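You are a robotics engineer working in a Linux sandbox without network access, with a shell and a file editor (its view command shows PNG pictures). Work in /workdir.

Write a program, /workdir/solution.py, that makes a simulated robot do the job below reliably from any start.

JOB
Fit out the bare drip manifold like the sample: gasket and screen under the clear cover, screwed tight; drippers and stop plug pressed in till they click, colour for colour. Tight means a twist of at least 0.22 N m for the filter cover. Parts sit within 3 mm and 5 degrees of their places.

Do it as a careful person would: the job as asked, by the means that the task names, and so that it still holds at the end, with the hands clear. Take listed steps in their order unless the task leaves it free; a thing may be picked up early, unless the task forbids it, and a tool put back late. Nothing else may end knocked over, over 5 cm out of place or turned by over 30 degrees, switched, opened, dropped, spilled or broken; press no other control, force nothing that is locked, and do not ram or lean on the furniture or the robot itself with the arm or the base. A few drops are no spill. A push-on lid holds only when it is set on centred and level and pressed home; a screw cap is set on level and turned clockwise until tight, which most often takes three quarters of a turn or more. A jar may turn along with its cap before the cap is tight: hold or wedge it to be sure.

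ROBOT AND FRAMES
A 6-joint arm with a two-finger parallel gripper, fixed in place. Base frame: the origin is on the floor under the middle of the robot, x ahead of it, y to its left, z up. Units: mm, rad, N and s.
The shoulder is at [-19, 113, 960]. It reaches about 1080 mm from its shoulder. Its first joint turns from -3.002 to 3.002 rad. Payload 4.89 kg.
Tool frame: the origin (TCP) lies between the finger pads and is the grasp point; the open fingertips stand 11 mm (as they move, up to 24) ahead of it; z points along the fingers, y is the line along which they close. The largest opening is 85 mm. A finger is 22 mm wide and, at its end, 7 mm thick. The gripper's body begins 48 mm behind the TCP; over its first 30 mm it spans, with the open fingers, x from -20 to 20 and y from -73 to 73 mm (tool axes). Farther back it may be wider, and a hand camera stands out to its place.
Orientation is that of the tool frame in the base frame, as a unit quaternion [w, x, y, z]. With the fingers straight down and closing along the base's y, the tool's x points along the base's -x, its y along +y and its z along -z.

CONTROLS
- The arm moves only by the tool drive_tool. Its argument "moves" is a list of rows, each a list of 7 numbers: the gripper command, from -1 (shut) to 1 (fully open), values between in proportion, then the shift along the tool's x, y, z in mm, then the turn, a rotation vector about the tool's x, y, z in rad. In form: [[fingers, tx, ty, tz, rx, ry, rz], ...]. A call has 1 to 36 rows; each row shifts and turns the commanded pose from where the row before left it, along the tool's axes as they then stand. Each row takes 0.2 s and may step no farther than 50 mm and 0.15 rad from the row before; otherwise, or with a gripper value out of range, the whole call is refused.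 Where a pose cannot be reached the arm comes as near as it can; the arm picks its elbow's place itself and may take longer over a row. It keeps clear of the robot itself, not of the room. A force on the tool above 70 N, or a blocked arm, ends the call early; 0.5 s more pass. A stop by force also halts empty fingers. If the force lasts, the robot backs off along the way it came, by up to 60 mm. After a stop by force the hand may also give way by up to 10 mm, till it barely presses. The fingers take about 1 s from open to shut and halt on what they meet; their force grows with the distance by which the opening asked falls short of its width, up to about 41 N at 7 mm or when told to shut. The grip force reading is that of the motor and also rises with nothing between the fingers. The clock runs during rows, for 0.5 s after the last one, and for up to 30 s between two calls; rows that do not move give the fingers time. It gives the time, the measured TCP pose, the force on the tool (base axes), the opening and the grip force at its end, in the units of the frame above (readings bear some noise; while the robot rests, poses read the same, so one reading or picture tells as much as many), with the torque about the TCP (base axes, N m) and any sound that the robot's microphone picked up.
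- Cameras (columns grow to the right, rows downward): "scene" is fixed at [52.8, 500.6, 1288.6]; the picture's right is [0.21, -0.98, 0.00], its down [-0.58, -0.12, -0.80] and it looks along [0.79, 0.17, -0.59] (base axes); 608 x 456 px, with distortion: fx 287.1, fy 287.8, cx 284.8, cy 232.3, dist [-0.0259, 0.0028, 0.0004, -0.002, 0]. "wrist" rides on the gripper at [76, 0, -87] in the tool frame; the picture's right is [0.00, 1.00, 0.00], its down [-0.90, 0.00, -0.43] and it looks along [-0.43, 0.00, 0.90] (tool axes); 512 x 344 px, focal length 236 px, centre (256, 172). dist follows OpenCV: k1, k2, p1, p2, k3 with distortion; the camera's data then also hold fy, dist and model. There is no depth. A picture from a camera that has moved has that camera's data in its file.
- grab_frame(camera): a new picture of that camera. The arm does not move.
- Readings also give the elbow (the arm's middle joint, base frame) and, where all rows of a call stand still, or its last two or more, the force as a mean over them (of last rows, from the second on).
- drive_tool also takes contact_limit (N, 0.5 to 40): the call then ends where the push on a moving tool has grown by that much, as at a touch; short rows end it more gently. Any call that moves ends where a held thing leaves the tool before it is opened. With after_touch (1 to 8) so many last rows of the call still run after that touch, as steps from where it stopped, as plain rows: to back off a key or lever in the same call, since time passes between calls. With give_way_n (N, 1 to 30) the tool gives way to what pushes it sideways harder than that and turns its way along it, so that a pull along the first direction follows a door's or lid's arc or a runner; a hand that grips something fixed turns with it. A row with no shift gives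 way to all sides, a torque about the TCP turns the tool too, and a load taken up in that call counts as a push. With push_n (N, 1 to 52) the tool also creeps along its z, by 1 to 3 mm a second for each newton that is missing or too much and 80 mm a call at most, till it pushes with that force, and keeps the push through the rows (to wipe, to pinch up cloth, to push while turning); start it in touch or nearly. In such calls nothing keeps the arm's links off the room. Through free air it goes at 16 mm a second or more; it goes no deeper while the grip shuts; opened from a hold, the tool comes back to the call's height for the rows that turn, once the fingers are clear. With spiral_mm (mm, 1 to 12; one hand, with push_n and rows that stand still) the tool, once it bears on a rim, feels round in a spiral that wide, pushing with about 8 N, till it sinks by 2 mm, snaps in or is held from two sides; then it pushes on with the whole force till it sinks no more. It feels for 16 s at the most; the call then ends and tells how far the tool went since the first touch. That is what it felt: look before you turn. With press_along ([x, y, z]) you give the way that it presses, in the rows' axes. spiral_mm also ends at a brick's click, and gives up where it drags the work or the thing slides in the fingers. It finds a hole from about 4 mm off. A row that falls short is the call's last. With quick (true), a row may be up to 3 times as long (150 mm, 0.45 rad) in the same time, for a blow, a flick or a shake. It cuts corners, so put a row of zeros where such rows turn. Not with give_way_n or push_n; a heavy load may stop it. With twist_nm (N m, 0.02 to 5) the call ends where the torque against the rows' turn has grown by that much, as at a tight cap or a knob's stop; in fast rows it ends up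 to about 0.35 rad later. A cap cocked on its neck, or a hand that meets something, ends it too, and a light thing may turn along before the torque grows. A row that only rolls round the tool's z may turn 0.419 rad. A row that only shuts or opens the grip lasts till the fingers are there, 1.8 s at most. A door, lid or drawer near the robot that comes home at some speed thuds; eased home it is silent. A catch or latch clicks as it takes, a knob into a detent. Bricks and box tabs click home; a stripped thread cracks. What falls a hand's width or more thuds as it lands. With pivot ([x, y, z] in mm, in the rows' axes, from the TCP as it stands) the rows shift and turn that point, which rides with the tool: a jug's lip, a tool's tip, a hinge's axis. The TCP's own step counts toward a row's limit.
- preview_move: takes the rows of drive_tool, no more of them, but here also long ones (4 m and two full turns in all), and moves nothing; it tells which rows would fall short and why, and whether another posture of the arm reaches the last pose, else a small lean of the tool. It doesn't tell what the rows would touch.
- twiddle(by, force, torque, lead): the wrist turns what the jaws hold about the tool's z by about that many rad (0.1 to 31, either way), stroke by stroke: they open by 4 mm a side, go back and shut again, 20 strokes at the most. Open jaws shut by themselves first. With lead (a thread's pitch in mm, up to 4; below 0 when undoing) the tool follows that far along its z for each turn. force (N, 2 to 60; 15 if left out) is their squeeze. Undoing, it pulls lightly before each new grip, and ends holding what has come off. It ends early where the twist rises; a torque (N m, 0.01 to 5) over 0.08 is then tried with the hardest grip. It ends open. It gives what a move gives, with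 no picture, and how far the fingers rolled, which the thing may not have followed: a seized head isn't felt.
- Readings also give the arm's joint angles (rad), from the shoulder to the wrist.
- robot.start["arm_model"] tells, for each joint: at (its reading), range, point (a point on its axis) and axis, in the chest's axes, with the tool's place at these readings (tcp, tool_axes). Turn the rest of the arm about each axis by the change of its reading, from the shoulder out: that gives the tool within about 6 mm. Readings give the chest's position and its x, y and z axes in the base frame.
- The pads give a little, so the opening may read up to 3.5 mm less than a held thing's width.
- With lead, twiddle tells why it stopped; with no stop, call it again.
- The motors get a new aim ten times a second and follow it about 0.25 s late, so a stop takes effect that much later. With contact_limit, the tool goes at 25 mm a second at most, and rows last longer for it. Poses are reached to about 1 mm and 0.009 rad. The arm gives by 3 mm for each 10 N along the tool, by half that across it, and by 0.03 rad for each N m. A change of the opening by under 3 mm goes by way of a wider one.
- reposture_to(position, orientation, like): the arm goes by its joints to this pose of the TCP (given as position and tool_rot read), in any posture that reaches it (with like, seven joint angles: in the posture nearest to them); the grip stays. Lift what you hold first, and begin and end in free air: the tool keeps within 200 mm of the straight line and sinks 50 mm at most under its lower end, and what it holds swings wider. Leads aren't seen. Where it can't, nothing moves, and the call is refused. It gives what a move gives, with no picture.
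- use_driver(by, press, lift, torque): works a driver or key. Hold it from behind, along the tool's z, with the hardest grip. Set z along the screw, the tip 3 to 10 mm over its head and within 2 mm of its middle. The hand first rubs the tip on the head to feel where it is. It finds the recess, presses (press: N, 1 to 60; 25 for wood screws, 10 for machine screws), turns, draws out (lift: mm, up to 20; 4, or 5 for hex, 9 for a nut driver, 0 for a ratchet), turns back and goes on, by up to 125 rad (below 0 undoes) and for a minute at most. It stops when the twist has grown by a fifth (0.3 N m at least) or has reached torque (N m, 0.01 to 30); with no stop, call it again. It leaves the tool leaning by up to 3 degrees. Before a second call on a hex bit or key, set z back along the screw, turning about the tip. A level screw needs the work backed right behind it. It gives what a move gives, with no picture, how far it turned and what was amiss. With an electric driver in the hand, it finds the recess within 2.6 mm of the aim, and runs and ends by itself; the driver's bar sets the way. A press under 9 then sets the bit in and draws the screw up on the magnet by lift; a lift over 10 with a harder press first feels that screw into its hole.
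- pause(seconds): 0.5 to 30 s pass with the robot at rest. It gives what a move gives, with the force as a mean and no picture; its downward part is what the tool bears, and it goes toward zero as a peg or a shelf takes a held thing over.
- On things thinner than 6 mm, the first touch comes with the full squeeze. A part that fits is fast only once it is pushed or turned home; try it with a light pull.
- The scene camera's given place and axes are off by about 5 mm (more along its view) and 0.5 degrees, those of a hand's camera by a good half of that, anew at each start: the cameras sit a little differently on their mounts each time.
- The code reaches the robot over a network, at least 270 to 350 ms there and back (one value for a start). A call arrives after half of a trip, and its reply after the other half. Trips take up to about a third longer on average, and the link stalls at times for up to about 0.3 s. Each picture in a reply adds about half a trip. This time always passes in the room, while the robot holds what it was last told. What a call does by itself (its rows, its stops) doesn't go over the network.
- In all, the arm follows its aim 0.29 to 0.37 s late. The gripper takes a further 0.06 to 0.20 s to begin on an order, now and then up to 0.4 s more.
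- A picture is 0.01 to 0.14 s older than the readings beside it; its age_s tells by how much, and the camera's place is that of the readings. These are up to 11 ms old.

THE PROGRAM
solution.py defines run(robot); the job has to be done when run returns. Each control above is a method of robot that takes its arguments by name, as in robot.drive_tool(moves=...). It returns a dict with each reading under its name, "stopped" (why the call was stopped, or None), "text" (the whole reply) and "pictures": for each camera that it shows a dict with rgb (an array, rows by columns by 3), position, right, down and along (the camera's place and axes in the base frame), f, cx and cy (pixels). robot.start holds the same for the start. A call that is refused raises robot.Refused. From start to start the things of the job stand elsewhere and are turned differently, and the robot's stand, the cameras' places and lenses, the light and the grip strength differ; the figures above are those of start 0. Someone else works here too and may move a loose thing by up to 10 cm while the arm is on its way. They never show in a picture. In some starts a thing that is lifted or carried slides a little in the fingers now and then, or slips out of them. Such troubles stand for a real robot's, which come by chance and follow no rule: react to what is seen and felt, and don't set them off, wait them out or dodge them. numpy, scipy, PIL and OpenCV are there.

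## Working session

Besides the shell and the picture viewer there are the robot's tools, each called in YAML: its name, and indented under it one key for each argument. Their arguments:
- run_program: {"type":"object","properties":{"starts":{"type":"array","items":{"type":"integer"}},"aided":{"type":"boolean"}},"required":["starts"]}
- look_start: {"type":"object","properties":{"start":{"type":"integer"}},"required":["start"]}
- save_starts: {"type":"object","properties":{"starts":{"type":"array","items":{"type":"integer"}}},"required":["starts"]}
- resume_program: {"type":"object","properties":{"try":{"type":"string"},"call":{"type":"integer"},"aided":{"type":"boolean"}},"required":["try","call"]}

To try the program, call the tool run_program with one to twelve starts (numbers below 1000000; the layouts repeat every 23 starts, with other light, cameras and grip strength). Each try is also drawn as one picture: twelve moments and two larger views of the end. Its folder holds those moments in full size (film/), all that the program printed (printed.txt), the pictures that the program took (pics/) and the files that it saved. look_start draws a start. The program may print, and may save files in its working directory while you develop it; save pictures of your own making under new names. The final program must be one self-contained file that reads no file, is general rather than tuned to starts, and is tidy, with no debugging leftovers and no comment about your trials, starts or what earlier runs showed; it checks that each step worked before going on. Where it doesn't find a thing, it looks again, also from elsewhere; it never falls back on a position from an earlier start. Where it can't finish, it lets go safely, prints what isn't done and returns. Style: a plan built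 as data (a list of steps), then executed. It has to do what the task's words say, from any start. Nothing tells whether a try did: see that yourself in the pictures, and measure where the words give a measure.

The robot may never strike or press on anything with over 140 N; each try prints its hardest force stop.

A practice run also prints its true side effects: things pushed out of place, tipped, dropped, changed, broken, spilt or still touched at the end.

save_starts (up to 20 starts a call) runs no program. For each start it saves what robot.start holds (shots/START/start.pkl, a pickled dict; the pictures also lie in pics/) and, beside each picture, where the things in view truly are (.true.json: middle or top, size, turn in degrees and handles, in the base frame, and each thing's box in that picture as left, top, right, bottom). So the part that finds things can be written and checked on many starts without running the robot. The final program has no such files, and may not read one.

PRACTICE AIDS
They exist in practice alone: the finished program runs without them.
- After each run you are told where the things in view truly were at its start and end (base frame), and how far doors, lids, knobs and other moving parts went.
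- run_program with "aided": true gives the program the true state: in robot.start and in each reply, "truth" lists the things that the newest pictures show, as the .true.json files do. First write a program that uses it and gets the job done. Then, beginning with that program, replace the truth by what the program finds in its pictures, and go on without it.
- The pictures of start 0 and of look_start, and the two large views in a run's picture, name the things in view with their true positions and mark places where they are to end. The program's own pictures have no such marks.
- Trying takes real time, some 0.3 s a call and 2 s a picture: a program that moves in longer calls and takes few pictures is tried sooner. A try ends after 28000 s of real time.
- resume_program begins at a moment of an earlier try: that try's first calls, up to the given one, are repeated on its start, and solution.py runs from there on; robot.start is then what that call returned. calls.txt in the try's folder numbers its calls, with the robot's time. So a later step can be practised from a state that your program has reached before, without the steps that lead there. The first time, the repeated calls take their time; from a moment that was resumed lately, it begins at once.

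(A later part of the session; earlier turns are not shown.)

```bash
cd /workdir && cat src/p4_*.py; sed -n 1,330p src/p5_job.py
```

```text
# ---------------------------------------------------------------- the arm

def posture(place, axes):
    """How far the arm is stretched at this pose, the angle of its last joint, and the ends of the forearm's last link."""
    x, y, z = np.moveaxis(axes, -1, 0)
    wrist = place - TOOL_LENGTH * z
    swing = bearing(wrist - SHOULDER) - np.arcsin(np.minimum(WRIST_OFFSET / flat_distance(wrist, SHOULDER), 1.0))
    side = heading(swing + QUARTER)
    ahead = unit(np.cross(z, side))
    link = wrist - WRIST_LINK * ahead - WRIST_OFFSET * side, wrist - WRIST_LINK * ahead
    return np.linalg.norm(link[0] - SHOULDER, axis=-1), np.arctan2(dot(y, ahead), -dot(x, ahead)), link


def forearm_points(places, axes):
    """Points on the underside of the forearm's last link, which hangs low when the tool leans."""
    first, last = posture(places, axes)[2]
    bowl = np.vstack([circle(-z * UP, np.sqrt(JOINT_RADIUS ** 2 - z ** 2), 8)[0] for z in (30, 52, 63)])
    return np.concatenate([(first + t * (last - first))[..., None, :] + bowl for t in (0, 0.33, 0.67, 1)], -2)


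def reachable(place, axes):
    stretch, roll, _ = posture(place, axes)
    return 220 < stretch < LONGEST_STRETCH and abs(roll) < ROLL_LIMIT - 0.04


def strain(places, axes, table):
    """Next to 0 where the arm takes these poses and rises from them with ease, 1 or more where it may not."""
    lift = table + HEADROOM + 24 - places[..., 2:]
    stretch, roll, (forearm, _) = posture(np.stack([places, places + lift * UP]), axes)
    clearance = forearm[..., 2] - JOINT_RADIUS - table
    return (np.maximum(stretch - LONGEST_STRETCH + 15, 0) ** 2 / 900 + (np.maximum(HEADROOM - clearance, 0) / 60) ** 2
            + 0.02 * abs(roll) + 100 * ((abs(roll) > ROLL_LIMIT - 0.1) | (clearance < 12))).max(0)


def fingertip(opening):
    """How far the fingertips stand ahead of the tool's origin."""
    return np.interp(opening, [16, 30, 51, 66, 85], [24.0, 23.4, 21.0, 17.7, 11.0])


def hand_points(opening):
    """Points on the outside of the hand, in the tool frame."""
    tip, half = fingertip(opening), opening / 2
    sections = [(tip - back, 11, half, half + 7.5) for back in (0, 3, 6, 10)]
    sections += [(tip - 20, 11, half, half + 14), (tip - 37, 16, half, half + 33), (tip - 58, 20, half, max(half + 33, 62)),
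                 (-48, 20, 0, 62), (-78, 38, 0, 62)]
    points = [(x, side * y, z) for z, wide, inner, outer in sections for side in (-1, 1)
              for x in np.linspace(-wide, wide, 7) for y in np.linspace(inner, outer, 2 + int((outer - inner) / 8))]
    camera = [circle(CAMERA_AT + z * UP, np.sqrt(32 ** 2 - z ** 2), count=16)[0] for z in (0, 16, 27, 31)]
    wrist = [circle(z * UP, 45 if z > -170 else 65, count=12)[0] for z in range(-100, -290, -22)]
    return np.vstack([points, *camera, *wrist])


class Arm:
    def __init__(self, robot):
        self.robot, self.state = robot, robot.start
        self.opening = WIDE_OPEN
        self.sounds = []

    place = property(lambda self: np.array(self.state["position"], float))
    axes = property(lambda self: Rotation.from_quat(np.roll(self.state["tool_rot"], -1)).as_matrix())
    width = property(lambda self: self.state["gripper_width"])
    force = property(lambda self: np.array(self.state.get("mean force", self.state["force"]), float))

    def call(self, control, **arguments):
        """Works a control; gives the reason why it stopped early, if it did."""
        try:
            self.state = getattr(self.robot, control)(**arguments)
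        except self.robot.Refused as refusal:
            raise Setback(f"{control} was refused: {refusal}") from refusal
        if self.state.get("heard"):
            self.sounds.append(str(self.state["heard"]))
        return self.state["stopped"]

    def row(self, shift=(0, 0, 0), turn=(0, 0, 0)):
        return [float(v) for v in (2 * self.opening / WIDE_OPEN - 1, *shift, *turn)]

    def follow(self, poses, pace=45.0, **options):
        """Drives through the poses in straight lines."""
        rows, place, axes = [], self.place, self.axes
        for goal, goal_axes in poses:
            turn = Rotation.from_matrix(axes.T @ goal_axes).as_rotvec()
            count = int(max(np.linalg.norm(goal - place) / pace, np.linalg.norm(turn) / 0.145)) + 1
            rows += [self.row((axes @ turned(turn * i / count)).T @ (goal - place) / count, turn / count)
                     for i in range(count)]
            place, axes = goal, goal_axes
        for i in range(0, len(rows), 36):
            stopped = self.call("drive_tool", moves=rows[i:i + 36], **options)
            if stopped:
                return stopped
        return None

    def move(self, place, axes=None, **options):
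        return self.follow([(place, self.axes if axes is None else axes)], **options)

    def settle(self, place, axes, tolerance=0.6):
        """Corrects the pose till it is as near as asked, as near as it gets, or the hand touches something."""
        for attempt in range(6):
            near = flat_distance(self.place, place) < tolerance + 0.1 * attempt and abs(self.place[2] - place[2]) < 1.5
            if near or self.move(place, axes, pace=4.0, contact_limit=6):
                break

    def grip(self, opening):
        self.opening = min(opening, WIDE_OPEN)
        self.call("drive_tool", moves=[self.row()])

    def route(self, goal, axes, floor):
        """Poses from here to the goal with the tool's origin over floor(axes), within reach and the roll's range."""
        start = at_height(self.place, max(self.place[2], floor(self.axes)))
        goal = at_height(goal, max(goal[2], floor(axes)))
        (yaw, pitch), (goal_yaw, goal_pitch) = yaw_and_pitch(self.axes), yaw_and_pitch(axes)
        swing = wrap(bearing(goal - SHOULDER) - bearing(start - SHOULDER))
        turn = swing + posture(start, self.axes)[1] - posture(goal, axes)[1]
        turn += wrap(goal_yaw - yaw - turn)
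        radii = [flat_distance(p, SHOULDER) for p in (start, goal)]
        for pull_in in (0, 40, 80, 120, 170, 230):
            count = 1 + int(max((np.linalg.norm(goal - start) + 3 * pull_in) / 40,
                                np.hypot(turn, goal_pitch - pitch) / 0.14))
            poses = []
            for t in np.arange(1, count + 1) / count:
                radius = np.interp(t, [0, 1], radii) - pull_in * np.sin(np.pi * t) ** 0.7
                place = SHOULDER + radius * heading(bearing(start - SHOULDER) + t * swing)
                tool = tool_axes(yaw + t * turn, pitch + t * (goal_pitch - pitch))
                poses.append((at_height(place, max(start[2] + t * (goal[2] - start[2]), floor(tool))), tool))
            if max(posture(*pose)[0] for pose in poses) < LONGEST_STRETCH + 4:
                break
        return ([(start, self.axes)] if start[2] > self.place[2] + 2 else []) + poses


# ---------------------------------------------------------------- the job

@dataclass
class Hold:
    """A part in the hand: the tool's pitch at which it is upright, and its foot in the tool frame."""
    part: Part
    pitch: float
    foot: np.ndarray
    set_down_at: float = None  # the tilt at which it goes back on the table; None if it is to be fitted
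    across: float = 0.0  # the tool's yaw less the part's: a quarter turn either way if it is held by its ends
    misses: int = 0

    @property
    def width(self):
        return np.ptp(self.part.whole.trunk) if self.across else self.part.kind.width

    @property
    def opening(self):
        kind = self.part.kind
        return self.width + (kind.opening - kind.width) * (1.0 if self.set_down_at is None else 0.7)

    def points(self):
        lying = self.part.whole.surface(np.zeros(3)) @ tipped(0.0, QUARTER).T
        return self.foot + lying @ tool_axes(self.across, self.pitch - QUARTER)


def ways_to_hold(part):
    """Yields the tool's axes and the holds, as yet without a foot, in which a part can be set down no farther from upright."""
    sides = [(part.yaw, part.tilt, 0.0), (part.yaw + np.pi, -part.tilt, 0.0)]
    if part.tilt in (0.0, np.pi):
        sides = [(yaw, part.tilt, 0.0) for yaw in np.radians(np.arange(0, 360, 15))]
    if part.tilt == QUARTER:
        sides += [(part.yaw + across, QUARTER, across) for across in (-QUARTER, QUARTER)]
    for (yaw, tilt, across), pitch in product(sides, LOWEST_PITCH + np.radians(np.arange(0, 61, 10))):
        rests = [QUARTER] if across else [rest for rest in np.copysign(part.whole.tilts, tilt)
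                                          if LOWEST_PITCH - 0.01 < pitch + tilt - rest < HIGHEST_PITCH + 0.01]
        if rests:
            yield tool_axes(yaw, pitch), Hold(part, pitch + tilt, None, rests[0], across)


def footholds(hold, axes, table):
    """Where in the tool frame the part's foot can be for such a hold, and how weak the grip is there."""
    part, shape, tip = hold.part, hold.part.whole, fingertip(hold.width)
    spine, ends = part.axes[:, 2] @ axes, (min(shape.trunk), max(shape.trunk))
    if hold.across:
        waist, contact = np.mean(ends), circle(np.zeros(3), shape.radius, 16)[0][:, [0, 2, 1]]
    else:
        waist = part.kind.waist
        contact = np.outer(np.clip(waist + np.linspace(-7, 7, 8), *ends) - waist, spine)
    waists = np.array([(aside, 0.0, tip - deep) for aside in range(-12, 13) for deep in np.arange(-5, 13, 0.7)])
    depth = lambda points: np.minimum(11 - abs(points[..., 0]), tip - points[..., 2])
    bite = np.sort(depth(waists[:, None] + contact))[:, -3:].mean(1)
    feet, usable = waists - waist * spine, bite > 2
    if hold.across and np.ptp(ends) < shape.height:
        usable &= depth(waists) < -PORT_RADIUS - 0.3  # the fingers stay over its peg and its nozzle
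    rest = hold.set_down_at
    for up, room in ((axes[2], part.foot[2] - table - 1.5),
                     (tool_axes(0.0, hold.pitch - rest)[2], part.rest_height(rest) - (1.5 if rest else 4.0))):
        usable &= feet @ up < (hand_points(hold.width) @ up).min() + room
    weakness = 0.8 * np.maximum(3.5 - bite, 0) ** 2 + 0.05 * abs(7 - bite) + 0.01 * abs(waists[:, 0])
    return feet[usable], weakness[usable]


class Fitter:
    def __init__(self, robot):
        self.robot, self.arm = robot, Arm(robot)
        self.mount, self.table = np.zeros(6), USUAL_TABLE
        self.bare = self.sample = self.hold = None
        self.views, self.parts, self.blocks = [], [], []

    # -------- getting about

    def floor(self, axes):
        """The lowest height of the tool's origin at which the hand and its load pass over everything."""
        points = np.vstack([hand_points(self.arm.width), *([self.hold.points()] if self.hold else [])])
        return self.table + HEADROOM - (points @ axes[2]).min()

    def check(self, stopped):
        if self.hold and self.arm.width < self.hold.part.kind.width - 5:
            part = self.hold.part
            part.last_seen, part.set_downs, self.hold = self.held_foot(), 0, None
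            raise Setback(f"the {part.name} has left the hand")
        if stopped:
            raise Setback(f"the arm was {stopped}")

    def travel(self, place, axes):
        self.check(self.arm.follow(self.arm.route(place, axes, self.floor)))

    def lower(self, place, axes):
        stopped = self.arm.move(place, axes, pace=5.0, contact_limit=8)
        self.check(None)
        if stopped and "blocked" not in stopped:
            self.map_obstacle()
        self.check(stopped)

    def rise(self):
        arm = self.arm
        self.check(arm.move(at_height(arm.place, max(arm.place[2], self.floor(arm.axes))), pace=15.0))

    # -------- looking

    def picture(self):
        """A view from the hand's camera, placed by the arm's own reading so that eye and hand agree."""
        arm = self.arm
        self.check(arm.call("drive_tool", moves=[arm.row()]))
        picture = self.robot.grab_frame(camera="wrist")["pictures"]["wrist"]
        return View({**picture, "position": arm.place + arm.axes @ CAMERA_AT}, self.mount, arm.width)

    def look(self, target, distance, yaw=None, slant=0.0):
        """A picture of the target from about that far off, that yaw and that slant from straight above."""
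        now = posture(self.arm.place, self.arm.axes)[1]
        level = -np.arcsin(LINE_OF_SIGHT[0])
        options = []
        for pitch in level + np.radians(np.arange(-48, 31, 6)):
            lowest = self.floor(tool_axes(0, pitch))
            for turn in np.radians(np.arange(0, 360, 15)) + (yaw if yaw is not None else yaw_and_pitch(self.arm.axes)[0]):
                axes = tool_axes(turn, pitch)
                ray, under = axes @ LINE_OF_SIGHT, target - axes @ CAMERA_AT
                place = under - ray * max(distance, (under[2] - lowest) / ray[2])
                if reachable(place, axes):
                    wish = 0.1 * abs(posture(place, axes)[1] - now) if yaw is None else 0.5 * abs(wrap(turn - yaw))
                    options.append((abs(level - slant - pitch) + wish, place, axes))
        if not options:
            raise Setback("no pose of the arm shows that place")
        self.travel(*min(options, key=lambda option: option[0])[1:])
        return self.picture()

    def find_manifold(self):
        hand, tried = self.arm.place, []
        spots = likely_spots(View(self.robot.start["pictures"]["scene"]), hand)
        spots += [at_height(SHOULDER + 700 * heading(bearing(hand) + turn), self.table)
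                  for turn in (0, 0.7, -0.7, 1.4, -1.4)]
        for spot in spots:
            nearer = SHOULDER + (spot - SHOULDER) * min(1, 800 / flat_distance(spot, SHOULDER))
            for bar in dark_bars(self.look(at_height(nearer, self.table), 500, bearing(spot)), self.table):
                if flat_distance(bar, SHOULDER) < 1000 and sum(flat_distance(bar, old) < 60 for old in tried) < 2:
                    tried.append(bar)
                    view = self.look(bar, 290, bearing(bar) + 0.8 * (-1) ** len(tried))
                    frame = find_bare_manifold(view, bar, self.table)
                    if frame:
                        self.bare = frame
                        return
        raise Setback("the bare manifold is nowhere to be seen")

    def calibrate_camera(self):
        middle = self.bare.at(100, 0, DECK)
        self.table = self.bare.origin[2]
        self.views = [self.look(middle, 215, bearing(middle) + turn, slant) for turn, slant in
                      ((2.5, 0.0), (1.3, 0.6), (0.1, 0.1), (-1.2, 0.6), (-1.8, -0.4), (-2.7, 0.0))]
        self.mount, self.bare = calibrate(self.views, self.bare)
        self.table = self.bare.origin[2]
        for view in self.views:
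            view.correct(self.mount)

    def look_round(self, spot, distance=250, slant=0.25):
        return [self.look(spot, distance, bearing(spot) + turn, slant) for turn in (-1.9, 0.0, 1.9)]

    def survey(self):
        self.views += [self.look(self.bare.at(along, left, 20), 290) for along, left in SWEEP]

    def look_beside_manifold(self):
        for left in (110, -110):
            self.views += self.look_round(self.bare.at(110, left, DECK))

    def read_sample(self):
        """Finds the sample and lists the parts that it shows, in the order in which they go on."""
        faces = ring_candidates(self.views, self.bare.at(100), 330, self.table + PRESS_IN.seat + PRESS_IN.shape.face,
                                PRESS_IN.face_edges, 30)
        frames = [frame_of_row(faces[index], self.table) for index in rows_of_seven(faces, 0.03)]
        frames = [frame for frame in frames if flat_distance(frame.at(128), self.bare.at(128)) > 30]
        if not frames:
            raise Setback("the sample is nowhere to be seen")
        filter_parts = [Part("gasket", GASKET, 0.0, ORANGE, GASKET.shape),
                        Part("screen", SCREEN, 0.0, LIGHT_BLUE, WHOLE_SCREEN),
                        Part("cover", COVER, 0.0, DARK_GREY, WHOLE_COVER)]
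        ports = [Part(f"dripper of port {k + 1}", PRESS_IN, along, None, WHOLE_DRIPPER) for k, along in enumerate(PORTS)]
        self.sample, share = fit_manifold(self.views, max(frames, key=partial(right_way_round, self.views)),
                                          [(part.kind.shape, part.seat) for part in filter_parts + ports])
        if share < 0.3:
            raise Setback("the sample does not show clearly")
        for part in ports:
            part.shade = shade_at(self.views, PRESS_IN, self.sample.at(*part.seat))
        plug = max(ports, key=lambda part: ring_colour(self.views, self.sample.at(part.along, 0, 52), 0.5).min())
        plug.name, plug.whole = "stop plug", WHOLE_PLUG
        self.parts = filter_parts + [part for part in ports[::-1] if part is not plug] + [plug]

    def vacant(self, place, part, manifolds):
        """Whether this part may be loose at the place: it is off these manifolds, and no twin of the part is there."""
        twins = [self.bare.at(other.along) if other.fitted else other.foot for other in self.parts
                 if np.linalg.norm(other.shade - part.shade) < 0.5]
        return not (any(BASE_SPAN[0] < u < BASE_SPAN[1] and abs(v) < BASE_HALF_WIDTH
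                        for u, v, _ in (frame.local(place) for frame in manifolds))
                    or any(twin is not None and flat_distance(place, twin) < 12 for twin in twins))

    def mismatch(self, part, views, foot):
        """How unlike the part the colour is at this place: under 1 where it will do."""
        seen = shade_at(views, part.kind, foot)
        own = np.linalg.norm(seen - part.shade)
        nearest = min(np.linalg.norm(seen - other.shade) for other in self.parts if other.kind is part.kind)
        return own / (0.25 if part.kind is PRESS_IN else 0.42) + (own > nearest + 0.03)

    def identify_parts(self):
        """Gives a foot to the parts that the views show standing loose."""
        for kind in {part.kind for part in self.parts}:
            found = list(standing_parts(self.views, kind, self.bare.at(90), 420, self.table))
            for part in (part for part in self.parts if part.kind is kind):
                options = [(self.mismatch(part, self.views, foot), sureness, foot) for foot, sureness in found
                           if self.vacant(foot, part, (self.bare, self.sample))]
                options = [option for option in options if option[0] < 1]
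                if options:
                    part.foot = part.last_seen = min(options, key=lambda option: 0.5 * option[0] - option[1])[2]

    def sightings(self, part, spot, half, distance, slant, least_score):
        """Looks round a spot; gives the poses in which the part may stand or lie there, the likeliest first."""
        def has_its_colour(seen):
            pose = seen.foot, tipped(seen.yaw, seen.tilt), NO_SHIFT
            rival = max(colouring(views, other, *pose)[0] for other in self.parts if other.whole is part.whole)
            return colouring(views, part, *pose)[0] > max(0.8 * rival, 0.1)

        views = self.look_round(at_height(spot, self.table + 10), distance, slant)
        found = [Sighting(foot, 0.0, 0.0, pose_scores(views, part, foot, UPRIGHT)[0] + 0.05)
                 for foot, _ in standing_parts(views, part.kind, spot, half, self.table)
                 if self.vacant(foot, part, (self.bare, self.sample)) and self.mismatch(part, views, foot) < 1]
        grid = level_grid(spot, half, 1.0, self.table)
        ports = (flat_distance(grid[..., None, :], self.bare.at(PORTS)) < PORT_RADIUS + 0.5).any(-1)
        ground = Ground(grid, np.where(ports, PRESS_IN.seat, self.known_heights(grid, self.parts)))
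        barred = (self.sample,) if part.kind is PRESS_IN else (self.bare, self.sample)
        patches = [patch for patch in colour_patches(views, part, ground.points[::2, ::2])
                   if self.vacant(patch, part, barred) and self.mapped(self.tabletop, patch[None])[0]]
        toppled = [resting_pose(views, part, patch, ground) for patch in patches[:8]]
        found += [seen for seen in toppled if seen.score > least_score and has_its_colour(seen)]
        return sorted(found, key=lambda seen: -seen.score)

    def search(self, part):
        """Finds a loose part afresh, upright or toppled, beginning where it was last seen."""
        spots, tried = [self.bare.at(along, left) for along, left in SWEEP], []
        for spot in spots if part.last_seen is None else [part.last_seen, *spots]:
            for lead in self.sightings(part, spot, 220, 290, 0.25, 0.55)[:4]:
                if all(flat_distance(lead.foot, old) > 15 for old in tried):
                    tried.append(lead.foot)
                    for seen in self.sightings(part, lead.foot, 30 + part.whole.height, 200, 0.45, 0.68):
                        moved = part.last_seen is None or flat_distance(seen.foot, part.last_seen) > 3
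                        part.foot = part.last_seen = seen.foot
                        part.yaw, part.tilt = seen.yaw, seen.tilt
                        if moved:
                            self.clutter[flat_distance(self.grid, part.points.mean(0)) < part.whole.height / 2 + 10] = 0
                        return
        raise Lost(f"the {part.name} is nowhere to be seen")

    def find_the_rest(self):
        for part in self.parts:
            if part.foot is None:
                self.search(part)

    def locate_manifold(self, views):
        """Measures the manifold's place anew, however far it has been moved; tells whether the views show it."""
        middle, face = self.bare.at(PORTS.mean()), self.table + PRESS_IN.seat + PRESS_IN.shape.face
        points = np.vstack([ring_candidates(views, middle, 230, face, PRESS_IN.face_edges, 20),
                            *(holes(view, middle, self.table + DECK) for view in views)])
        rows = [frame_of_row(points[index], self.table) for index in rows_of_seven(points, 0.03)]
        rows = {tuple(np.round(frame.origin / 8)): frame for frame in rows if abs(wrap(frame.yaw - self.bare.yaw)) < QUARTER
                and flat_distance(frame.at(PORTS.mean()), self.sample.at(PORTS.mean())) > 30}
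        fits = [fit_manifold(views, frame, self.fitted_shapes()) for frame in (self.bare, *rows.values())]
        frame, share = max(fits, key=lambda fit: fit[1])
        found = share > 0.55 and not off_by_whole_ports(views, frame, self.fitted_shapes(), 0.0)
        if found:
            self.bare = frame
        return found

    def look_at_manifold(self, along=PORTS[2]):
        for aim, distance in ((along, 215), (PORTS[3], 240), (PORTS[3], 340)):
            views = self.look_round(self.bare.at(aim, 0, DECK), distance)
            if self.hold:
                for view in views:
                    view.hide(self.held_surface(view))
            if self.locate_manifold(views):
                return views
        raise Setback("the manifold is nowhere to be seen")

    def map_stands(self):
        """Enters in the map the wooden stands, which hardly differ from the table; the parts on them give them away."""
        raised = [part for part in self.parts if part.foot is not None and part.foot[2] > self.table + 2]
        for part in {part.kind: part for part in raised}.values():
            spot = at_height(part.foot, self.table)
            self.blocks.append((Frame(spot, self.bare.yaw), GASKET_REST) if part.kind is GASKET
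                               else (find_holder(self.views, spot), HOLDER))

    def map_clutter(self):
        self.grid = level_grid(self.bare.at(90), 480, 2.5, self.table)
        known = self.known_heights(self.grid) > 0
        self.tabletop, heights = clutter_heights(self.views, self.grid)
        self.clutter = heights * (ndimage.distance_transform_edt(~known) > 6)

    def mapped(self, layer, places):
        cells = (places - self.grid[0, 0]) / 2.5
        return ndimage.map_coordinates(layer, [cells[..., 1], cells[..., 0]], order=0)

    def map_obstacle(self):
        """Enters in the map what the hand has come down on; the torque of a light push tells where it touches."""
        arm = self.arm
        self.press_down(6, 4)
        if arm.force[2] > 3:
            touch = arm.place + 1000 * np.cross(arm.force, arm.state["moment"]) / dot(arm.force, arm.force)
            points = arm.place + hand_points(arm.width) @ arm.axes.T
            point = points[np.argmin(flat_distance(points, touch) + 0.3 * points[:, 2])]
            self.clutter = np.maximum(self.clutter, (point[2] - self.table + 3) * (flat_distance(self.grid, point) < 7))

    def fitted_shapes(self):
        return [(part.kind.shape, part.seat) for part in self.parts if part.fitted]

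    # -------- choosing a hold

    def known_heights(self, grid, without=()):
        loose = [(part.kind.shape, self.bare.local(part.foot)) for part in self.parts
                 if part.foot is not None and part not in without]
        return np.max([assembly_heights(grid, self.bare, self.fitted_shapes() + loose),
                       assembly_heights(grid, self.sample, [(part.kind.shape, part.seat) for part in self.parts]),
                       *(block_heights(grid, frame, size) for frame, size in self.blocks)], axis=0)

    def reliefs(self, around, without):
        """What is known to stand round a place, and what may stand there besides; one part is left out."""
        grid = level_grid(around, 190, 1.5, self.table)
        return Relief(grid, self.known_heights(grid, [without])), Relief(grid, self.mapped(self.clutter, grid))

    def awkwardness(self, grip, places, axes, reliefs):
        """Next to 0 for poses at which the arm is at ease and the hand has room, open and shut; 1 is too much."""
        hand = np.vstack([hand_points(grip.opening), hand_points(grip.width)])
        points = np.concatenate([places[..., None, :] + hand @ np.swapaxes(axes, -1, -2), forearm_points(places, axes)], -2)
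```

```bash
cd /workdir && sed -n 330,740p src/p5_job.py
```

```text
        points = np.concatenate([places[..., None, :] + hand @ np.swapaxes(axes, -1, -2), forearm_points(places, axes)], -2)
        return strain(places, axes, self.table) + 3 * reliefs[0].crowding(points) + reliefs[1].crowding(points)

    def best_axes(self, part, foot, pitch, reliefs):
        """The tool's axes for holding the part upright with its foot at this place, and how awkward that is."""
        kind = part.kind
        in_hand = kind.foot_in_hand(pitch)
        yaws = self.bare.yaw + np.radians(np.arange(0, 360, 6))
        axes = np.array([tool_axes(yaw, pitch) for yaw in yaws])
        places = foot - axes @ in_hand
        face = in_hand + kind.shape.face * axes[0, 2]
        sight = face + np.linspace(0.1, 0.6, 12)[:, None] * (CAMERA_AT - face)
        sight = places[:, None] + sight @ np.swapaxes(axes, -1, -2)
        cost = self.awkwardness(kind, places, axes, reliefs)
        cost += 0.2 * reliefs[0].crowding(sight) + 0.1 * reliefs[1].crowding(sight)
        cost += (1.0 if kind is GASKET else 0.05) * np.sin(yaws - self.bare.yaw) ** 2
        return axes[cost.argmin()], cost.min()

    def hold_for_fitting(self, part):
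        """The tool's axes and the hold for picking up a standing part such that it can be fitted at the same pitch."""
        sites = [(foot, self.reliefs(foot, part)) for foot in (part.foot, self.seat_for_planning(part))]
        options = []
        for pitch in LOWEST_PITCH + np.radians(np.arange(0, 66, 5)):
            (axes, at_pick), (_, at_seat) = (self.best_axes(part, foot, pitch, reliefs) for foot, reliefs in sites)
            cost = at_pick + at_seat + (4.0 if part.kind is GASKET else 1.5) * abs(pitch) - 0.3 * pitch
            options.append((cost, axes, Hold(part, pitch, part.kind.foot_in_hand(pitch))))
        return min(options, key=lambda option: option[0])[1:]

    def hold_for_turning(self, part):
        """The same for a part that is astray: to take it where there is room, and to turn it toward upright on the way."""
        reliefs, options = self.reliefs(part.foot, part), []
        for axes, hold in ways_to_hold(part):
            feet, weakness = footholds(hold, axes, self.table)
            fingers = np.vstack([points[points[:, 2] > -5] for points in map(hand_points, (hold.opening, hold.width))])
            crowding = reliefs[0].crowding(part.foot + (fingers - feet[:, None]) @ axes.T)
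            detour = (0.4 + part.set_downs) * abs(hold.set_down_at) / QUARTER + 0.3 * abs(hold.across)
            for i in np.argsort(weakness + 3 * crowding)[:3]:
                cost = weakness[i] + detour + 0.4 * abs(yaw_and_pitch(axes)[1])
                cost += self.awkwardness(hold, part.foot - axes @ feet[i], axes, reliefs)
                options.append((cost, axes, replace(hold, foot=feet[i])))
        return min(options, key=lambda option: option[0])[1:]

    def free_pose(self):
        """A pose at which the held part rests on a clear spot of the table, with room for the next hold on it too."""
        hold, part = self.hold, self.hold.part
        tilt, heights = hold.set_down_at, (self.known_heights(self.grid, [part]), self.clutter)
        room = 2.5 * np.minimum(ndimage.distance_transform_edt(self.tabletop),
                                ndimage.distance_transform_edt(np.maximum(*heights) == 0))[::8, ::8]
        spots = self.grid[::8, ::8]
        roomy = (room > part.whole.radius + 20) & (flat_distance(spots, SHOULDER) < 980)
        feet = spots[roomy] + part.rest_height(tilt) * UP
        beyond_the_ports = (self.bare.at(BAR_END + 110) + self.sample.at(BAR_END + 110)) / 2
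        reliefs, options = [Relief(self.grid, layer) for layer in heights], []
        for yaw in np.radians(np.arange(0, 360, 15)):
            axes = tool_axes(yaw, hold.pitch - tilt)
            places = feet - axes @ hold.foot
            cost = self.awkwardness(hold, places, axes, reliefs) + strain(places, tool_axes(yaw, 0.0), self.table)
            cost += (30 / room[roomy]) ** 2 + flat_distance(feet, beyond_the_ports) / 400
            if tilt:
                next_axes = tool_axes(yaw - hold.across + np.pi * (tilt < 0), LOWEST_PITCH)
                waists = feet + part.kind.waist * tipped(yaw - hold.across, tilt)[:, 2]
                cost += self.awkwardness(part.kind, waists - fingertip(hold.width) * next_axes[:, 2], next_axes, reliefs)
            options.append((cost.min(), places[cost.argmin()], axes))
        return min(options, key=lambda option: option[0])[1:]

    def seat_for_planning(self, part):
        return self.bare.at(part.along, 0, part.kind.landing + (3 if part.kind is GASKET else 0))

    # -------- picking up and setting down

    def pick(self, part):
        arm = self.arm
        astray = part.tilt or part.foot[2] > self.table + max(part.kind.stands) + 2
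        axes, hold = self.hold_for_turning(part) if astray else self.hold_for_fitting(part)
        lowest = (part.foot + (hand_points(hold.width) - hold.foot) @ axes.T)[:, 2].min()
        off_the_table = max(self.table + 4 - lowest, 0)
        just_clear = part.points[:, 2].max() + 3 - lowest
        grasp = lambda over: foot - axes @ hold.foot + over * UP
        foot, part.foot = part.foot, None
        arm.opening = hold.opening
        self.travel(grasp(0), axes)
        self.lower(grasp(just_clear + 20), axes)
        if not astray:
            foot = part.last_seen = self.confirmed(part, foot)
        arm.settle(grasp(just_clear), axes)
        arm.move(grasp(off_the_table), axes, pace=2.5, contact_limit=5)
        if arm.place[2] > grasp(off_the_table + 4)[2]:
            self.map_obstacle()
            raise Setback(f"the fingers met something beside the {part.name}")
        if off_the_table:
            arm.grip(hold.width + 6)
            arm.move(grasp(-1.0), axes, pace=1.0, contact_limit=3)
        arm.grip(0)
        if not -3.5 < arm.width - hold.width < (6 if astray else 3):
            raise Setback(f"the fingers did not close on the {part.name}")
        hold.foot = np.where([True, False, True], (foot - arm.place) @ arm.axes, hold.foot)
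        self.hold = hold
        self.check(arm.move(arm.place + 16 * UP, axes, pace=4.0))
        self.rise()

    def confirmed(self, part, foot):
        """The foot of a standing part as measured from near by."""
        view = self.picture()
        foot, share = fit_near(view, part, foot, level_grid((0, 0), 6, 0.5, 0.0).reshape(-1, 3))
        if share < 0.5 or self.mismatch(part, [view], foot) > 1.3:
            raise Setback(f"the {part.name} is not where it was")
        return foot

    def set_down(self):
        arm = self.arm
        place, axes = self.free_pose()
        self.travel(place, tool_axes(yaw_and_pitch(axes)[0], 0.0))
        self.travel(place, axes)
        self.lower(place + 20 * UP, axes)
        touched = arm.move(place - 14 * UP, axes, pace=1.0, contact_limit=3)
        self.check(None)
        if not touched:
            self.tabletop &= flat_distance(self.grid, self.held_foot()) > 60
            raise Setback(f"there is no table under the {self.hold.part.name}")
        self.press_down(2, 5)
        self.hold.part.set_downs += 1
        self.let_go()

    def let_go(self):
        hold = self.hold
        hold.part.last_seen = self.held_foot()
        self.arm.grip(hold.opening)
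        self.hold = None
        self.check(self.arm.move(self.arm.place + 20 * UP, pace=5.0))
        self.rise()

    # -------- fitting

    def held_foot(self):
        return self.arm.place + self.arm.axes @ self.hold.foot

    def held_height(self):
        return self.held_foot()[2] - self.table

    def held_surface(self, view):
        """Points on the held part as it was when the view was taken."""
        return view.given_place + (self.hold.points() - CAMERA_AT) @ CAMERA_AXES @ view.given_axes.T

    def measure_hold(self, view):
        """Measures where the part sits in the hand: it may be off to one side, or have slid along the plumb line."""
        arm, believed = self.arm, self.held_foot()
        across, options = Frame(np.zeros(3), yaw_and_pitch(arm.axes)[0]), [(-np.inf, believed)]
        for along, up, doubt in ((np.arange(-7, 7.1, 0.5), 0.0, 0.0), (0.0, np.arange(-20, -0.9, 0.5), 0.15),
                                 (0.0, np.arange(2, 8.1, 0.5), 0.35)):
            shifts = across.at(*np.meshgrid(along, np.arange(-1.5, 1.6, 0.5), up)).reshape(-1, 3)
            foot, share = fit_near(view, self.hold.part, believed, shifts)
            if share > 0.4:
                options.append((share - doubt - 0.15 * flat_distance(foot, believed), foot))
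        self.hold.foot = (max(options, key=lambda option: option[0])[1] - arm.place) @ arm.axes

    def take_aim(self, leeway):
        """Measures the hold and the place of the seat; tells whether the manifold has stayed put."""
        part, view = self.hold.part, self.picture()
        fingers, view.hidden = view.hidden, np.zeros_like(view.hidden)
        self.measure_hold(view)
        view.hidden = fingers
        view.hide(self.held_surface(view))
        frame, share = fit_manifold([view], self.bare, self.fitted_shapes(), part.along, yaw_stiffness=60)
        stayed = (share > 0.5 and flat_distance(frame.at(part.along), self.bare.at(part.along)) < 2.5
                  and not off_by_whole_ports([view], frame, self.fitted_shapes(), leeway))
        if stayed:
            self.bare = frame
        return stayed

    def press_down(self, force, rows, **options):
        self.arm.call("drive_tool", moves=[self.arm.row()] * rows, push_n=force,
                      press_along=[float(v) for v in -self.arm.axes[2]], **options)
        self.check(None)

    def clicked(self):
        return bool(self.arm.sounds) and any(word in self.arm.sounds[-1] for word in ("snap", "click"))

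    def lifts_off(self):
        """Lifts the held part off the manifold, gently; one that is caught in its seat is lowered again."""
        self.press_down(1, 5)
        caught = self.arm.move(self.arm.place + 12 * UP, pace=1.0, contact_limit=4)
        self.check(None)
        if caught:
            self.press_down(3, 8)
        return not caught

    def bring_over_seat(self, part):
        seat = self.seat_for_planning(part)
        axes, _ = self.best_axes(part, seat, self.hold.pitch, self.reliefs(seat, part))
        self.travel(seat - axes @ self.hold.foot, axes)
        return axes

    def insert(self, part):
        arm, kind = self.arm, part.kind
        axes = self.bring_over_seat(part)
        if not self.take_aim(leeway=0.0):
            self.look_at_manifold()
            axes = self.bring_over_seat(part)
        over_seat = lambda height: self.bare.at(part.along, 0, height) - axes @ self.hold.foot
        self.check(arm.move(at_height(over_seat(0), arm.place[2]), axes))
        self.lower(over_seat(kind.entry + 10), axes)
        if not self.take_aim(leeway=0.1) and not self.hold.misses:
            self.hold.misses += 1
            raise Setback(f"the seat of the {part.name} is not where it was")
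        arm.settle(over_seat(kind.entry + 2.5), axes, tolerance=0.4)
        arm.sounds.clear()
        arm.move(over_seat(kind.landing - 2), axes, pace=1.5, contact_limit=4)
        if self.held_height() > kind.landing + 2.5 and not self.clicked():
            self.press_down(8, 3, spiral_mm=3)
        self.check(None)
        too_high = self.held_height() - kind.entry
        if too_high > -3 and not self.clicked() and self.lifts_off():
            self.hold.foot -= np.clip(too_high, 0, 15) * arm.axes[2]
            self.hold.misses += 1
            self.hold.set_down_at = 0.0 if self.hold.misses > 1 else None
            raise Setback(f"the {part.name} does not go in")
        for force in (7, 11, 16) if kind is PRESS_IN else ():
            if not self.clicked():
                self.press_down(force, 5)
        part.fitted = kind is not PRESS_IN or self.clicked()
        self.let_go()
        if not part.fitted:
            raise Setback(f"the {part.name} does not click")

    def press_home(self, part):
        """Presses with shut fingers on a part that stands in its port."""
        arm, top = self.arm, self.bare.at(*part.seat) + part.whole.height * UP
        axes, _ = self.best_axes(part, top, 0.0, self.reliefs(top, part))
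        place = top + fingertip(0) * UP
        arm.opening = 0
        self.travel(place, axes)
        self.lower(place + 20 * UP, axes)
        arm.settle(place + 12 * UP, axes)
        arm.sounds.clear()
        arm.move(place - 2 * UP, axes, pace=1.5, contact_limit=4)
        for force in (7, 12, 20):
            if not self.clicked():
                self.press_down(force, 5)
        home = self.clicked() or arm.place[2] < place[2] + 1.5
        self.rise()
        if not home:
            raise Setback(f"the {part.name} does not go home")

    def left_on_seat(self, part):
        """Whether a part that was last seen at its seat stands there, at home or a little higher."""
        if flat_distance(part.last_seen, self.bare.at(part.along)) > 120:
            return False
        views = self.look_at_manifold(part.along)
        return any(self.seated(part, views, high) for high in (0, 4, 8))

    def fit(self, part):
        """Brings a part to its place; a toppled one is first stood up, by a quarter turn at a time."""
        if not part.fitted and not self.hold and part.foot is None and self.left_on_seat(part):
            if part.kind is PRESS_IN:
                self.press_home(part)
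            part.fitted = True
        for _ in range(6):
            if not part.fitted and not self.hold:
                if part.foot is None:
                    self.search(part)
                self.pick(part)
            if self.hold and self.hold.set_down_at is not None:
                self.set_down()
            elif self.hold:
                self.insert(part)
        if not part.fitted:
            raise Setback(f"the {part.name} does not stay upright")
        if part.kind in (GASKET, SCREEN) and not self.seated(part, self.look_at_manifold(0.0)):
            part.fitted = False
            raise Setback(f"the {part.name} does not sit in its place")

    def screw_tight(self, cover):
        arm = self.arm
        self.look_at_manifold(0.0)
        place = self.bare.at(0, 0, COVER.landing + 1) - tool_axes(0, 0) @ COVER.foot_in_hand(0.0)
        axes = min((tool_axes(yaw, 0.0) for yaw in np.radians(np.arange(0, 360, 10))),
                   key=lambda tool: abs(posture(place, tool)[1]))
        arm.opening = COVER.opening
        self.travel(place, axes)
        arm.settle(place + 31 * UP, axes)
        self.lower(place, axes)
        tight = False
        for _ in range(6):
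            if not tight:
                stopped = arm.call("twiddle", by=25, force=25, torque=TIGHTENING_TORQUE, lead=THREAD_PITCH)
                tight = "torque" in (stopped or "") and abs(arm.state["fingers rolled"]) < 0.3
        arm.grip(COVER.opening + 4)
        self.rise()
        if not tight:
            raise Setback("the cover does not come tight")
        if not self.seated(cover, self.look_at_manifold(0.0)):
            raise Setback("the cover is not down on its gasket")

    # -------- checking

    def seated(self, part, views, high=0.0):
        """Whether the views show the part on its seat, or that much higher."""
        seat = self.bare.at(*part.seat) + high * UP
        foot, share = fit_upright(views, part.kind, seat)
        return (share > (0.3 if part.kind is COVER else 0.5) and np.linalg.norm(foot - seat) < 3.5
                and self.mismatch(part, views, foot) < 1.3)

    def inspect(self):
        for part in self.parts:
            if not part.fitted:
                self.fit(part)
        views = self.look_at_manifold(PORTS[3])
        for part in self.parts:
            if part.kind is PRESS_IN:
                part.fitted = self.seated(part, views) or self.seated(part, self.look_at_manifold(part.along))
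        if not all(part.fitted for part in self.parts):
            raise Setback("not on its seat: " + ", ".join(part.name for part in self.parts if not part.fitted))

    def draw_back(self):
        """Takes the hand up and away, with the part if it still holds one."""
        if not self.hold and self.arm.opening < 1:
            self.arm.grip(self.arm.width + 12)
        self.rise()

    def leave(self):
        if self.hold:
            self.hold.set_down_at = self.hold.set_down_at or 0.0
            self.set_down()
        self.rise()


# ---------------------------------------------------------------- the plan

@dataclass
class Step:
    title: str
    action: object
    arguments: tuple = ()
    attempts: int = 3
    remedy: object = None  # what is done before a further attempt
    vital: bool = True  # if it is not, the plan goes on without it, and the closing inspection takes it up again


SURVEY = [
    Step("find the bare manifold", Fitter.find_manifold, attempts=2),
    Step("calibrate the hand's camera on it", Fitter.calibrate_camera, remedy=Fitter.find_manifold),
    Step("look over the table", Fitter.survey),
    Step("read the sample", Fitter.read_sample, remedy=Fitter.look_beside_manifold),
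    Step("pick out the loose parts", Fitter.identify_parts),
    Step("map the stands that they are on", Fitter.map_stands),
    Step("map what else stands in the way", Fitter.map_clutter),
    Step("search for the parts that did not show", Fitter.find_the_rest, attempts=2),
]


def assembly(parts):
    plan = []
    for part in parts:
        plan.append(Step(f"fit the {part.name}", Fitter.fit, (part,), attempts=10, remedy=Fitter.look_at_manifold,
                         vital=part.kind is not PRESS_IN))
        if part.kind is COVER:
            plan.append(Step("screw the cover tight", Fitter.screw_tight, (part,)))
    return plan + [Step("inspect the ports", Fitter.inspect, attempts=6)]


def setback_of(title, action, *arguments):
    """Runs an action; gives the setback that ended it, if any."""
    try:
        action(*arguments)
    except (Setback, ValueError, LookupError, cv2.error) as setback:
        print(f"setback: {title}: {setback}")
        return setback
    return None


def carried_out(fitter, step):
    """Tries a step till it works, its attempts are used up, or its part has been searched for in vain too often."""
    vain_searches = 0
    for attempt in range(step.attempts):
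        if attempt and step.remedy:
            setback_of(step.title, step.remedy, fitter)
        setback = setback_of(step.title, step.action, fitter, *step.arguments)
        if setback is None:
            return True
        setback_of("draw back", fitter.draw_back)
        vain_searches += isinstance(setback, Lost)
        if vain_searches == MOST_VAIN_SEARCHES:
            break
    return False


def execute(fitter, plan):
    """Works through the plan; if it has to stop, it gives the steps from there on."""
    for index, step in enumerate(plan):
        if carried_out(fitter, step):
            print(f"done: {step.title}")
        elif step.vital or fitter.hold:
            return plan[index:]
    return []


def run(robot):
    fitter = Fitter(robot)
    left = execute(fitter, SURVEY) or execute(fitter, assembly(fitter.parts))
    setback_of("let go and stand clear", fitter.leave)
    for step in left:
        print(f"not done: {step.title}")
    for part in fitter.parts:
        if not part.fitted:
            print(f"not fitted: the {part.name}")
    if not left:
        print("the manifold is fitted out")
```

```bash
cd /workdir && cat src/t_drops.py src/t_log.py dev/d3.py dev/d7.py dev/d9.py dev/drops.py build.sh; python dev/ends.py '032_*'
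```

```text
import pickle as _pk
_known, _drops = set(), []
_NAMES = {'gasket': 'gasket', 'screen': 'filter screen', 'cover': 'filter cover', 'stop': 'stop plug', 'dripper': 'dripper'}
_picture = Fitter.picture


def picture(self):
    arm = self.arm
    self.check(arm.call("drive_tool", moves=[arm.row()]))
    reply = self.robot.grab_frame(camera="wrist")
    view = View({**reply["pictures"]["wrist"], "position": arm.place + arm.axes @ CAMERA_AT}, self.mount, arm.width)
    view.truth = reply.get('truth') or []
    view.raw = ({**reply["pictures"]["wrist"], "position": arm.place + arm.axes @ CAMERA_AT}, self.mount, arm.width)
    _known.update((t['name'], tuple(t['centre'])) for t in view.truth)
    return view


Fitter.picture = picture


def let_fall(f, part, rng):
    f.pick(part)
    arm = f.arm
    seat = f.seat_for_planning(part)
    axes, _ = f.best_axes(part, seat, f.hold.pitch, f.reliefs(seat, part))
    poses = arm.route(seat - axes @ f.hold.foot, axes, f.floor)
    where = rng.choice(['rise', 'way', 'seat'], p=[0.15, 0.45, 0.4])
    if where == 'way':
        arm.follow(poses[:max(1, int(rng.uniform(0.4, 1.0) * len(poses)))])
    elif where == 'seat':
        arm.follow(poses)
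        low = f.bare.at(part.along, 0, part.kind.entry + 10) - axes @ f.hold.foot
        arm.move(arm.place + rng.uniform(0, 1) ** 2 * (low - arm.place) + np.r_[rng.normal(0, 1.5, 2), 0], pace=10.)
    part.last_seen = f.held_foot()
    opening = f.hold.opening
    f.hold = None
    arm.grip(opening); arm.call('pause', seconds=1.5)
    f.rise()
    return where


def drop_and_look(f, part, rng):
    old = set(_known)
    where = let_fall(f, part, rng)
    name = _NAMES[part.name.split()[0]]
    old |= {k for k in _known if k[1][2] > f.table + 90}
    far = f.look_round(at_height(part.last_seen, f.table + 10), 290)
    def fresh(t): return t['name'] == name and all(n != name or np.linalg.norm(np.subtract(c, t['centre'])) > 1.8 for n, c in old)
    new = [t for v in far for t in v.truth if fresh(t)]
    T = min(new, key=lambda t: flat_distance(t['centre'], part.last_seen)) if new else None
    near = f.look_round(at_height(T['centre'], f.table + 10), 200) if T and T['centre'][2] > f.table - 5 else []
    print('DROP', part.name, where, np.round(f.bare.local(part.last_seen)), T and (np.round(f.bare.local(np.array(T['centre']))), T['tilt']))
    state = {k: v for k, v in vars(f).items() if k in ('mount', 'table', 'tabletop', 'clutter')}
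    state.update(bare=(f.bare.origin, f.bare.yaw), sample=(f.sample.origin, f.sample.yaw), blocks=[((b.origin, b.yaw), s) for b, s in f.blocks],
                 grid_centre=f.grid[192, 192], parts=[dict(name=p.name, shade=p.shade, foot=p.foot, fitted=p.fitted, along=p.along, last_seen=p.last_seen) for p in f.parts])
    _drops.append(dict(name=part.name, where=where, truth=T, far=[v.raw for v in far], near=[v.raw for v in near], state=state, all=[t for v in far + near for t in v.truth]))
    _pk.dump(_drops, open('drops.pkl', 'wb'))


_assembly = assembly


def assembly(parts):
    rng = np.random.default_rng(int(abs(parts[0].foot[0]) * 1000 + abs(parts[0].foot[1]) * 10))
    first = rng.choice([0, 1, 2, 3], p=[0.3, 0.2, 0.2, 0.3])
    plan = []
    for i, part in enumerate(parts):
        if i < first or (i > 3 and rng.random() < 0.15):
            plan.append(Step('fit ' + part.name, Fitter.fit, (part,), attempts=2, vital=False))
        else:
            plan.append(Step('drop ' + part.name, lambda f, p: (p.foot is not None or f.search(p), drop_and_look(f, p, rng)), (part,), attempts=2, vital=False))
    return plan


_run = run


def run(robot):
    import pickle, traceback, time
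    np.set_printoptions(suppress=True, linewidth=200, precision=2)
    log, G = [], globals()

    class R:
        def __getattr__(s, k):
            v = getattr(robot, k)
            if k in ('start', 'Refused'): return v
            def f(**a):
                r = v(**a)
                log.append(('call', k, a, r))
                st = r.get('stopped')
                if k != 'grab_frame' and (st or r.get('heard') or k == 'twiddle' or 'push_n' in a or 'out of reach' in r['text']):
                    print('    #%d' % sum(e[0] == 'call' for e in log), k, {x: y for x, y in a.items() if x not in ('moves', 'press_along')}, r['position'], r.get('mean force', r['force']), r['gripper_width'], r.get('heard', ''), r.get('fingers rolled', ''), (st or '')[:75], 'REACH ' + r['text'][r['text'].index('out of reach'):][:200] if 'out of reach' in r['text'] else '')
                return r
            return f
    state = {'in': []}
    def wrap_method(name):
        inner = getattr(Fitter, name)
        def outer(self, *a, **k):
            state['f'] = self
            log.append(('enter', name, [getattr(x, 'name', str(x)[:40]) for x in a], {})); state.setdefault('in', []).append(name)
            try: return inner(self, *a, **k)
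            finally:
                state['in'].pop()
                log.append(('leave', name, dict(mount=self.mount, bare=self.bare and (self.bare.origin, self.bare.yaw), sample=self.sample and (self.sample.origin, self.sample.yaw), hold=self.hold and (self.hold.part.name, self.hold.pitch, self.hold.foot.copy()), parts=[(p.name, p.foot, p.fitted, p.shade) for p in self.parts])))
        setattr(Fitter, name, outer)
    for name in [n for n in vars(Fitter) if n in ('find_manifold', 'calibrate_camera', 'survey', 'read_sample', 'find_parts', 'pick', 'insert', 'take_aim', 'lifts_off', 'screw_tight', 'draw_back', 'seated', 'find_the_rest', 'press_home', 'map_obstacle', 'sightings', 'identify_parts', 'inspect', 'look_at_manifold', 'take_stock', 'set_down', 'search', 'examine', 'let_go')]: wrap_method(name)
    for step in SURVEY: step.action = getattr(Fitter, step.action.__name__)
    si = Fitter.sightings
    def sightings2(self, part, spot, *a):
        R = si(self, part, spot, *a)
        print('    sightings', part.name, np.round(spot), a[:2], ' | '.join('%s y%.0f t%.0f s%.2f' % (np.round(r.foot, 1), np.degrees(r.yaw), np.degrees(r.tilt), r.score) for r in R[:4]))
        return R
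    Fitter.sightings = sightings2
    def succeeds2(title, action, *arguments):
        def traced(*a):
            try: action(*a)
            except Setback: raise
            except Exception: print('BUG', traceback.format_exc()); raise
        return su(title, traced, *arguments)
    su = setback_of; G['setback_of'] = succeeds2
    fu, fm, fn = fit_upright, fit_manifold, fit_near
    def fit_near2(view, part, foot, *a, **k):
        x, s = fn(view, part, foot, *a, **k)
        print('    %s part d(tool)' % state['in'][-1], (x - foot) @ state['f'].arm.axes, 'share %.2f' % s, 'mis %.2f' % state['f'].mismatch(part, [view], x), 'w', state['f'].arm.width, 'pitch %.0f' % np.degrees(yaw_and_pitch(state['f'].arm.axes)[1]))
        return x, s
    def fit_upright2(views, kind, foot, *a, **k):
        x, s = fu(views, kind, foot, *a, **k)
        if state['in'] and state['in'][-1] == 'seated':
            p = min([p for p in state['f'].parts if p.kind is kind], key=lambda p: flat_distance(state['f'].bare.at(*p.seat), foot))
            print('    seated', p.name.split()[0], x - foot, 'share %.2f' % s, 'mis %.2f' % state['f'].mismatch(p, views, x))
        return x, s
    def fit_manifold2(views, frame, *a, **k):
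        x, s = fm(views, frame, *a, **k)
        if state['in'] and state['in'][-1] in ('take_aim', 'look_at_manifold'):
            al = state['f'].hold.part.along if state['f'].hold else 0
            print('    %s manifold d(tool)' % state['in'][-1], (x.at(al) - frame.at(al)) @ state['f'].arm.axes, 'dyaw %.2f share %.2f' % (np.degrees(x.yaw - frame.yaw), s))
        return x, s
    G['fit_upright'], G['fit_manifold'], G['fit_near'] = fit_upright2, fit_manifold2, fit_near2
    out = open('trace.txt', 'w'); import builtins
    def tee(*a, **k):
        builtins.print(*a, file=out, flush=True)
        if not str(a[0]).startswith(('  ', 'done')): builtins.print(*a)
    G['print'] = tee
    try: _run(R())
    except Exception: print(traceback.format_exc())
    print('t', state['f'].arm.state['t'], 'pics', sum(e[1] == 'grab_frame' for e in log), 'cpu', round(time.process_time()))
    pickle.dump(log, open('log.pkl', 'wb'))
exec(open('/workdir/dev/drops.py').read())
from multiprocessing import Pool
K=sys.argv[1]; ONLY=sys.argv[2:]
def one(a):
    name,D=a
    T=D['truth']
    if not T or not D['near'] or (ONLY and name not in ONLY): return None
    f,part=fitter(D); V=views(D,K); c=np.array(T['centre']); L=f.bare.local(c)
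    if abs(L[1])<2 and T['tilt']<3: return None
    f.look_round=lambda *a: V
    t=time.time(); S=f.sightings(part,*((c,30+part.whole.height,200,0,0.4) if K=='near' else (part.last_seen,220,290,0,0.4))); t=time.time()-t
    o='%s %s t%d z%d '%(name,part.name[:4],T['tilt'],L[2])
    for k,s in enumerate(S[:4]):
        mid=s.foot+part.whole.height/2*tipped(s.yaw,s.tilt)[:,2]; e=flat_distance(mid,c)
        if k==0 or e>5 or e<5 and all(flat_distance(q.foot,s.foot)>5 for q in S[:k]): o+='| e%.1f dz%.1f t%.0f s%.2f '%(e,mid[2]-c[2],np.degrees(s.tilt),s.score)
    return o+' %.0fs'%t,name,S
R={}
with Pool(2) as p:
    for o in p.imap(one,all_drops()):
        if o: print(o[0],flush=True); R[o[1]]=[vars(s) for s in o[2]]
if not ONLY: pickle.dump(R,open('/workdir/dev/found_%s.pkl'%K,'wb'))
"""summary of found_K.pkl"""
exec(open('/workdir/dev/drops.py').read())
K=sys.argv[1]; R=pickle.load(open('/workdir/dev/found_%s.pkl'%K,'rb')); G=[];B=[];W=[];E=[]
for name,D in all_drops(*sys.argv[2:]):
    if name not in R: continue
    f,part=fitter(D); T=D['truth']; c=np.array(T['centre']); t=T['tilt']; t=min(t,180-t) if part.kind is GASKET else t
    rows=[(s['score'],flat_distance(m,c),m[2]-c[2],np.degrees(s['tilt'])) for s in R[name] for m in [s['foot']+part.whole.height/2*tipped(s['yaw'],s['tilt'])[:,2]]]
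    if rows and rows[0][1]<2.5 and abs(rows[0][2])<3 and abs(rows[0][3]-t)<12: G.append((round(rows[0][0],2),name+part.name[:4])); E.append((rows[0][1],rows[0][2],rows[0][3]-t))
    else: W.append('%s %s t%d: '%(name,part.name[:4],t)+' | '.join('s%.2f e%.0f/%.0f t%.0f'%r for r in rows[:3]))
    far=[r[0] for r in rows if r[1]>10]
    if far: B.append((round(max(far),2),name+part.name[:4]))
print('\n'.join(W)); print(len(G),'good; low',*('%.2f:%s'%g for g in sorted(G)[:8])); print('false',*('%.2f:%s'%g for g in sorted(B)[::-1][:8])); print('err mean',np.mean(E,0),'sd',np.std(E,0))
"""plans for the found poses"""
exec(open('/workdir/dev/drops.py').read())
from multiprocessing import Pool
R=pickle.load(open('/workdir/dev/found_near.pkl','rb'))
def one(a):
    name,D=a
    if not R.get(name) or R[name][0]['score']<0.6: return
    f,part=fitter(D); s=R[name][0]; part.foot,part.yaw,part.tilt=s['foot'],s['yaw'],s['tilt']
    if not(part.tilt or part.foot[2] > f.table + max(part.kind.stands) + 2): return
    t=time.time(); axes,hold=f.hold_for_turning(part); t=time.time()-t
    rel=f.reliefs(part.foot,part); place=part.foot-axes@hold.foot
    P=place+np.vstack([hand_points(hold.opening),hand_points(hold.width)])@axes.T
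    feet,w=footholds(hold,axes,f.table); w=w[np.linalg.norm(feet-hold.foot,axis=1).argmin()]
    L=f.bare.local(part.foot+17*part.axes[:,2])
    return '%s %s v%d z%d t%.0f y%.0f | %s p%.0f ->%.0f weak %.1f known %.1f clut %.1f strain %.1f low %.1f'%(name,part.name[:4],L[1],L[2],np.degrees(part.tilt),np.degrees(wrap(part.yaw-f.bare.yaw))%180,'ax' if hold.across else 'rad',np.degrees(yaw_and_pitch(axes)[1]),np.degrees(hold.set_down_at),w,rel[0].crowding(P),rel[1].crowding(P),strain(place,axes,f.table),P[:,2].min()-f.table)
with Pool(2) as p:
    for o in p.imap(one,all_drops()):
        if o: print(o,flush=True)
"""loads the recorded drops as Fitters"""
import sys,glob,pickle,time,os
SRC=os.environ.get('SRC','src')
exec(''.join(open(f).read() for f in sorted(glob.glob('/workdir/%s/p?_*.py'%SRC))))
np.set_printoptions(suppress=True,precision=1,linewidth=200)
class Rb: start={'gripper_width':28,'position':[0,0,0],'tool_rot':[0,0,1,0]}
def fitter(D):
    S=D['state']; f=Fitter(Rb); f.mount,f.table=S['mount'],S['table']; f.tabletop,f.clutter=S['tabletop'].copy(),S['clutter'].copy()
    f.bare,f.sample=Frame(*S['bare']),Frame(*S['sample']); f.blocks=[(Frame(*b),s) for b,s in S['blocks']]
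    f.grid=level_grid(S['grid_centre'],480,2.5,f.table)
    K={'gasket':(GASKET,GASKET.shape),'screen':(SCREEN,WHOLE_SCREEN),'cover':(COVER,WHOLE_COVER),'stop':(PRESS_IN,WHOLE_PLUG),'dripper':(PRESS_IN,WHOLE_DRIPPER)}
    for p in S['parts']:
        k,w=K[p['name'].split()[0]]
        f.parts.append(Part(p['name'],k,p['along'],p['shade'],w,foot=p['foot'],fitted=p['fitted'],last_seen=p['last_seen']))
    return f,[p for p in f.parts if p.name==D['name']][0]
def all_drops(pat='033_*'):
    for run in sorted(glob.glob('/workdir/runs/'+pat)):
        if not os.path.exists(run+'/drops.pkl'): continue
        for i,D in enumerate(pickle.load(open(run+'/drops.pkl','rb'))):
            yield run.split('_start')[-1]+'.%d'%i,D
def views(D,k): return [View(*r) for r in D[k]]
#!/bin/bash
cd /workdir; if [ "$1" = final ]; then cat src/p?_*.py > solution.py; else cat src/p?_*.py src/t_log.py > solution.py; fi; python -m py_compile solution.py && python -m pyflakes solution.py 2>/dev/null; wc -l solution.py
```

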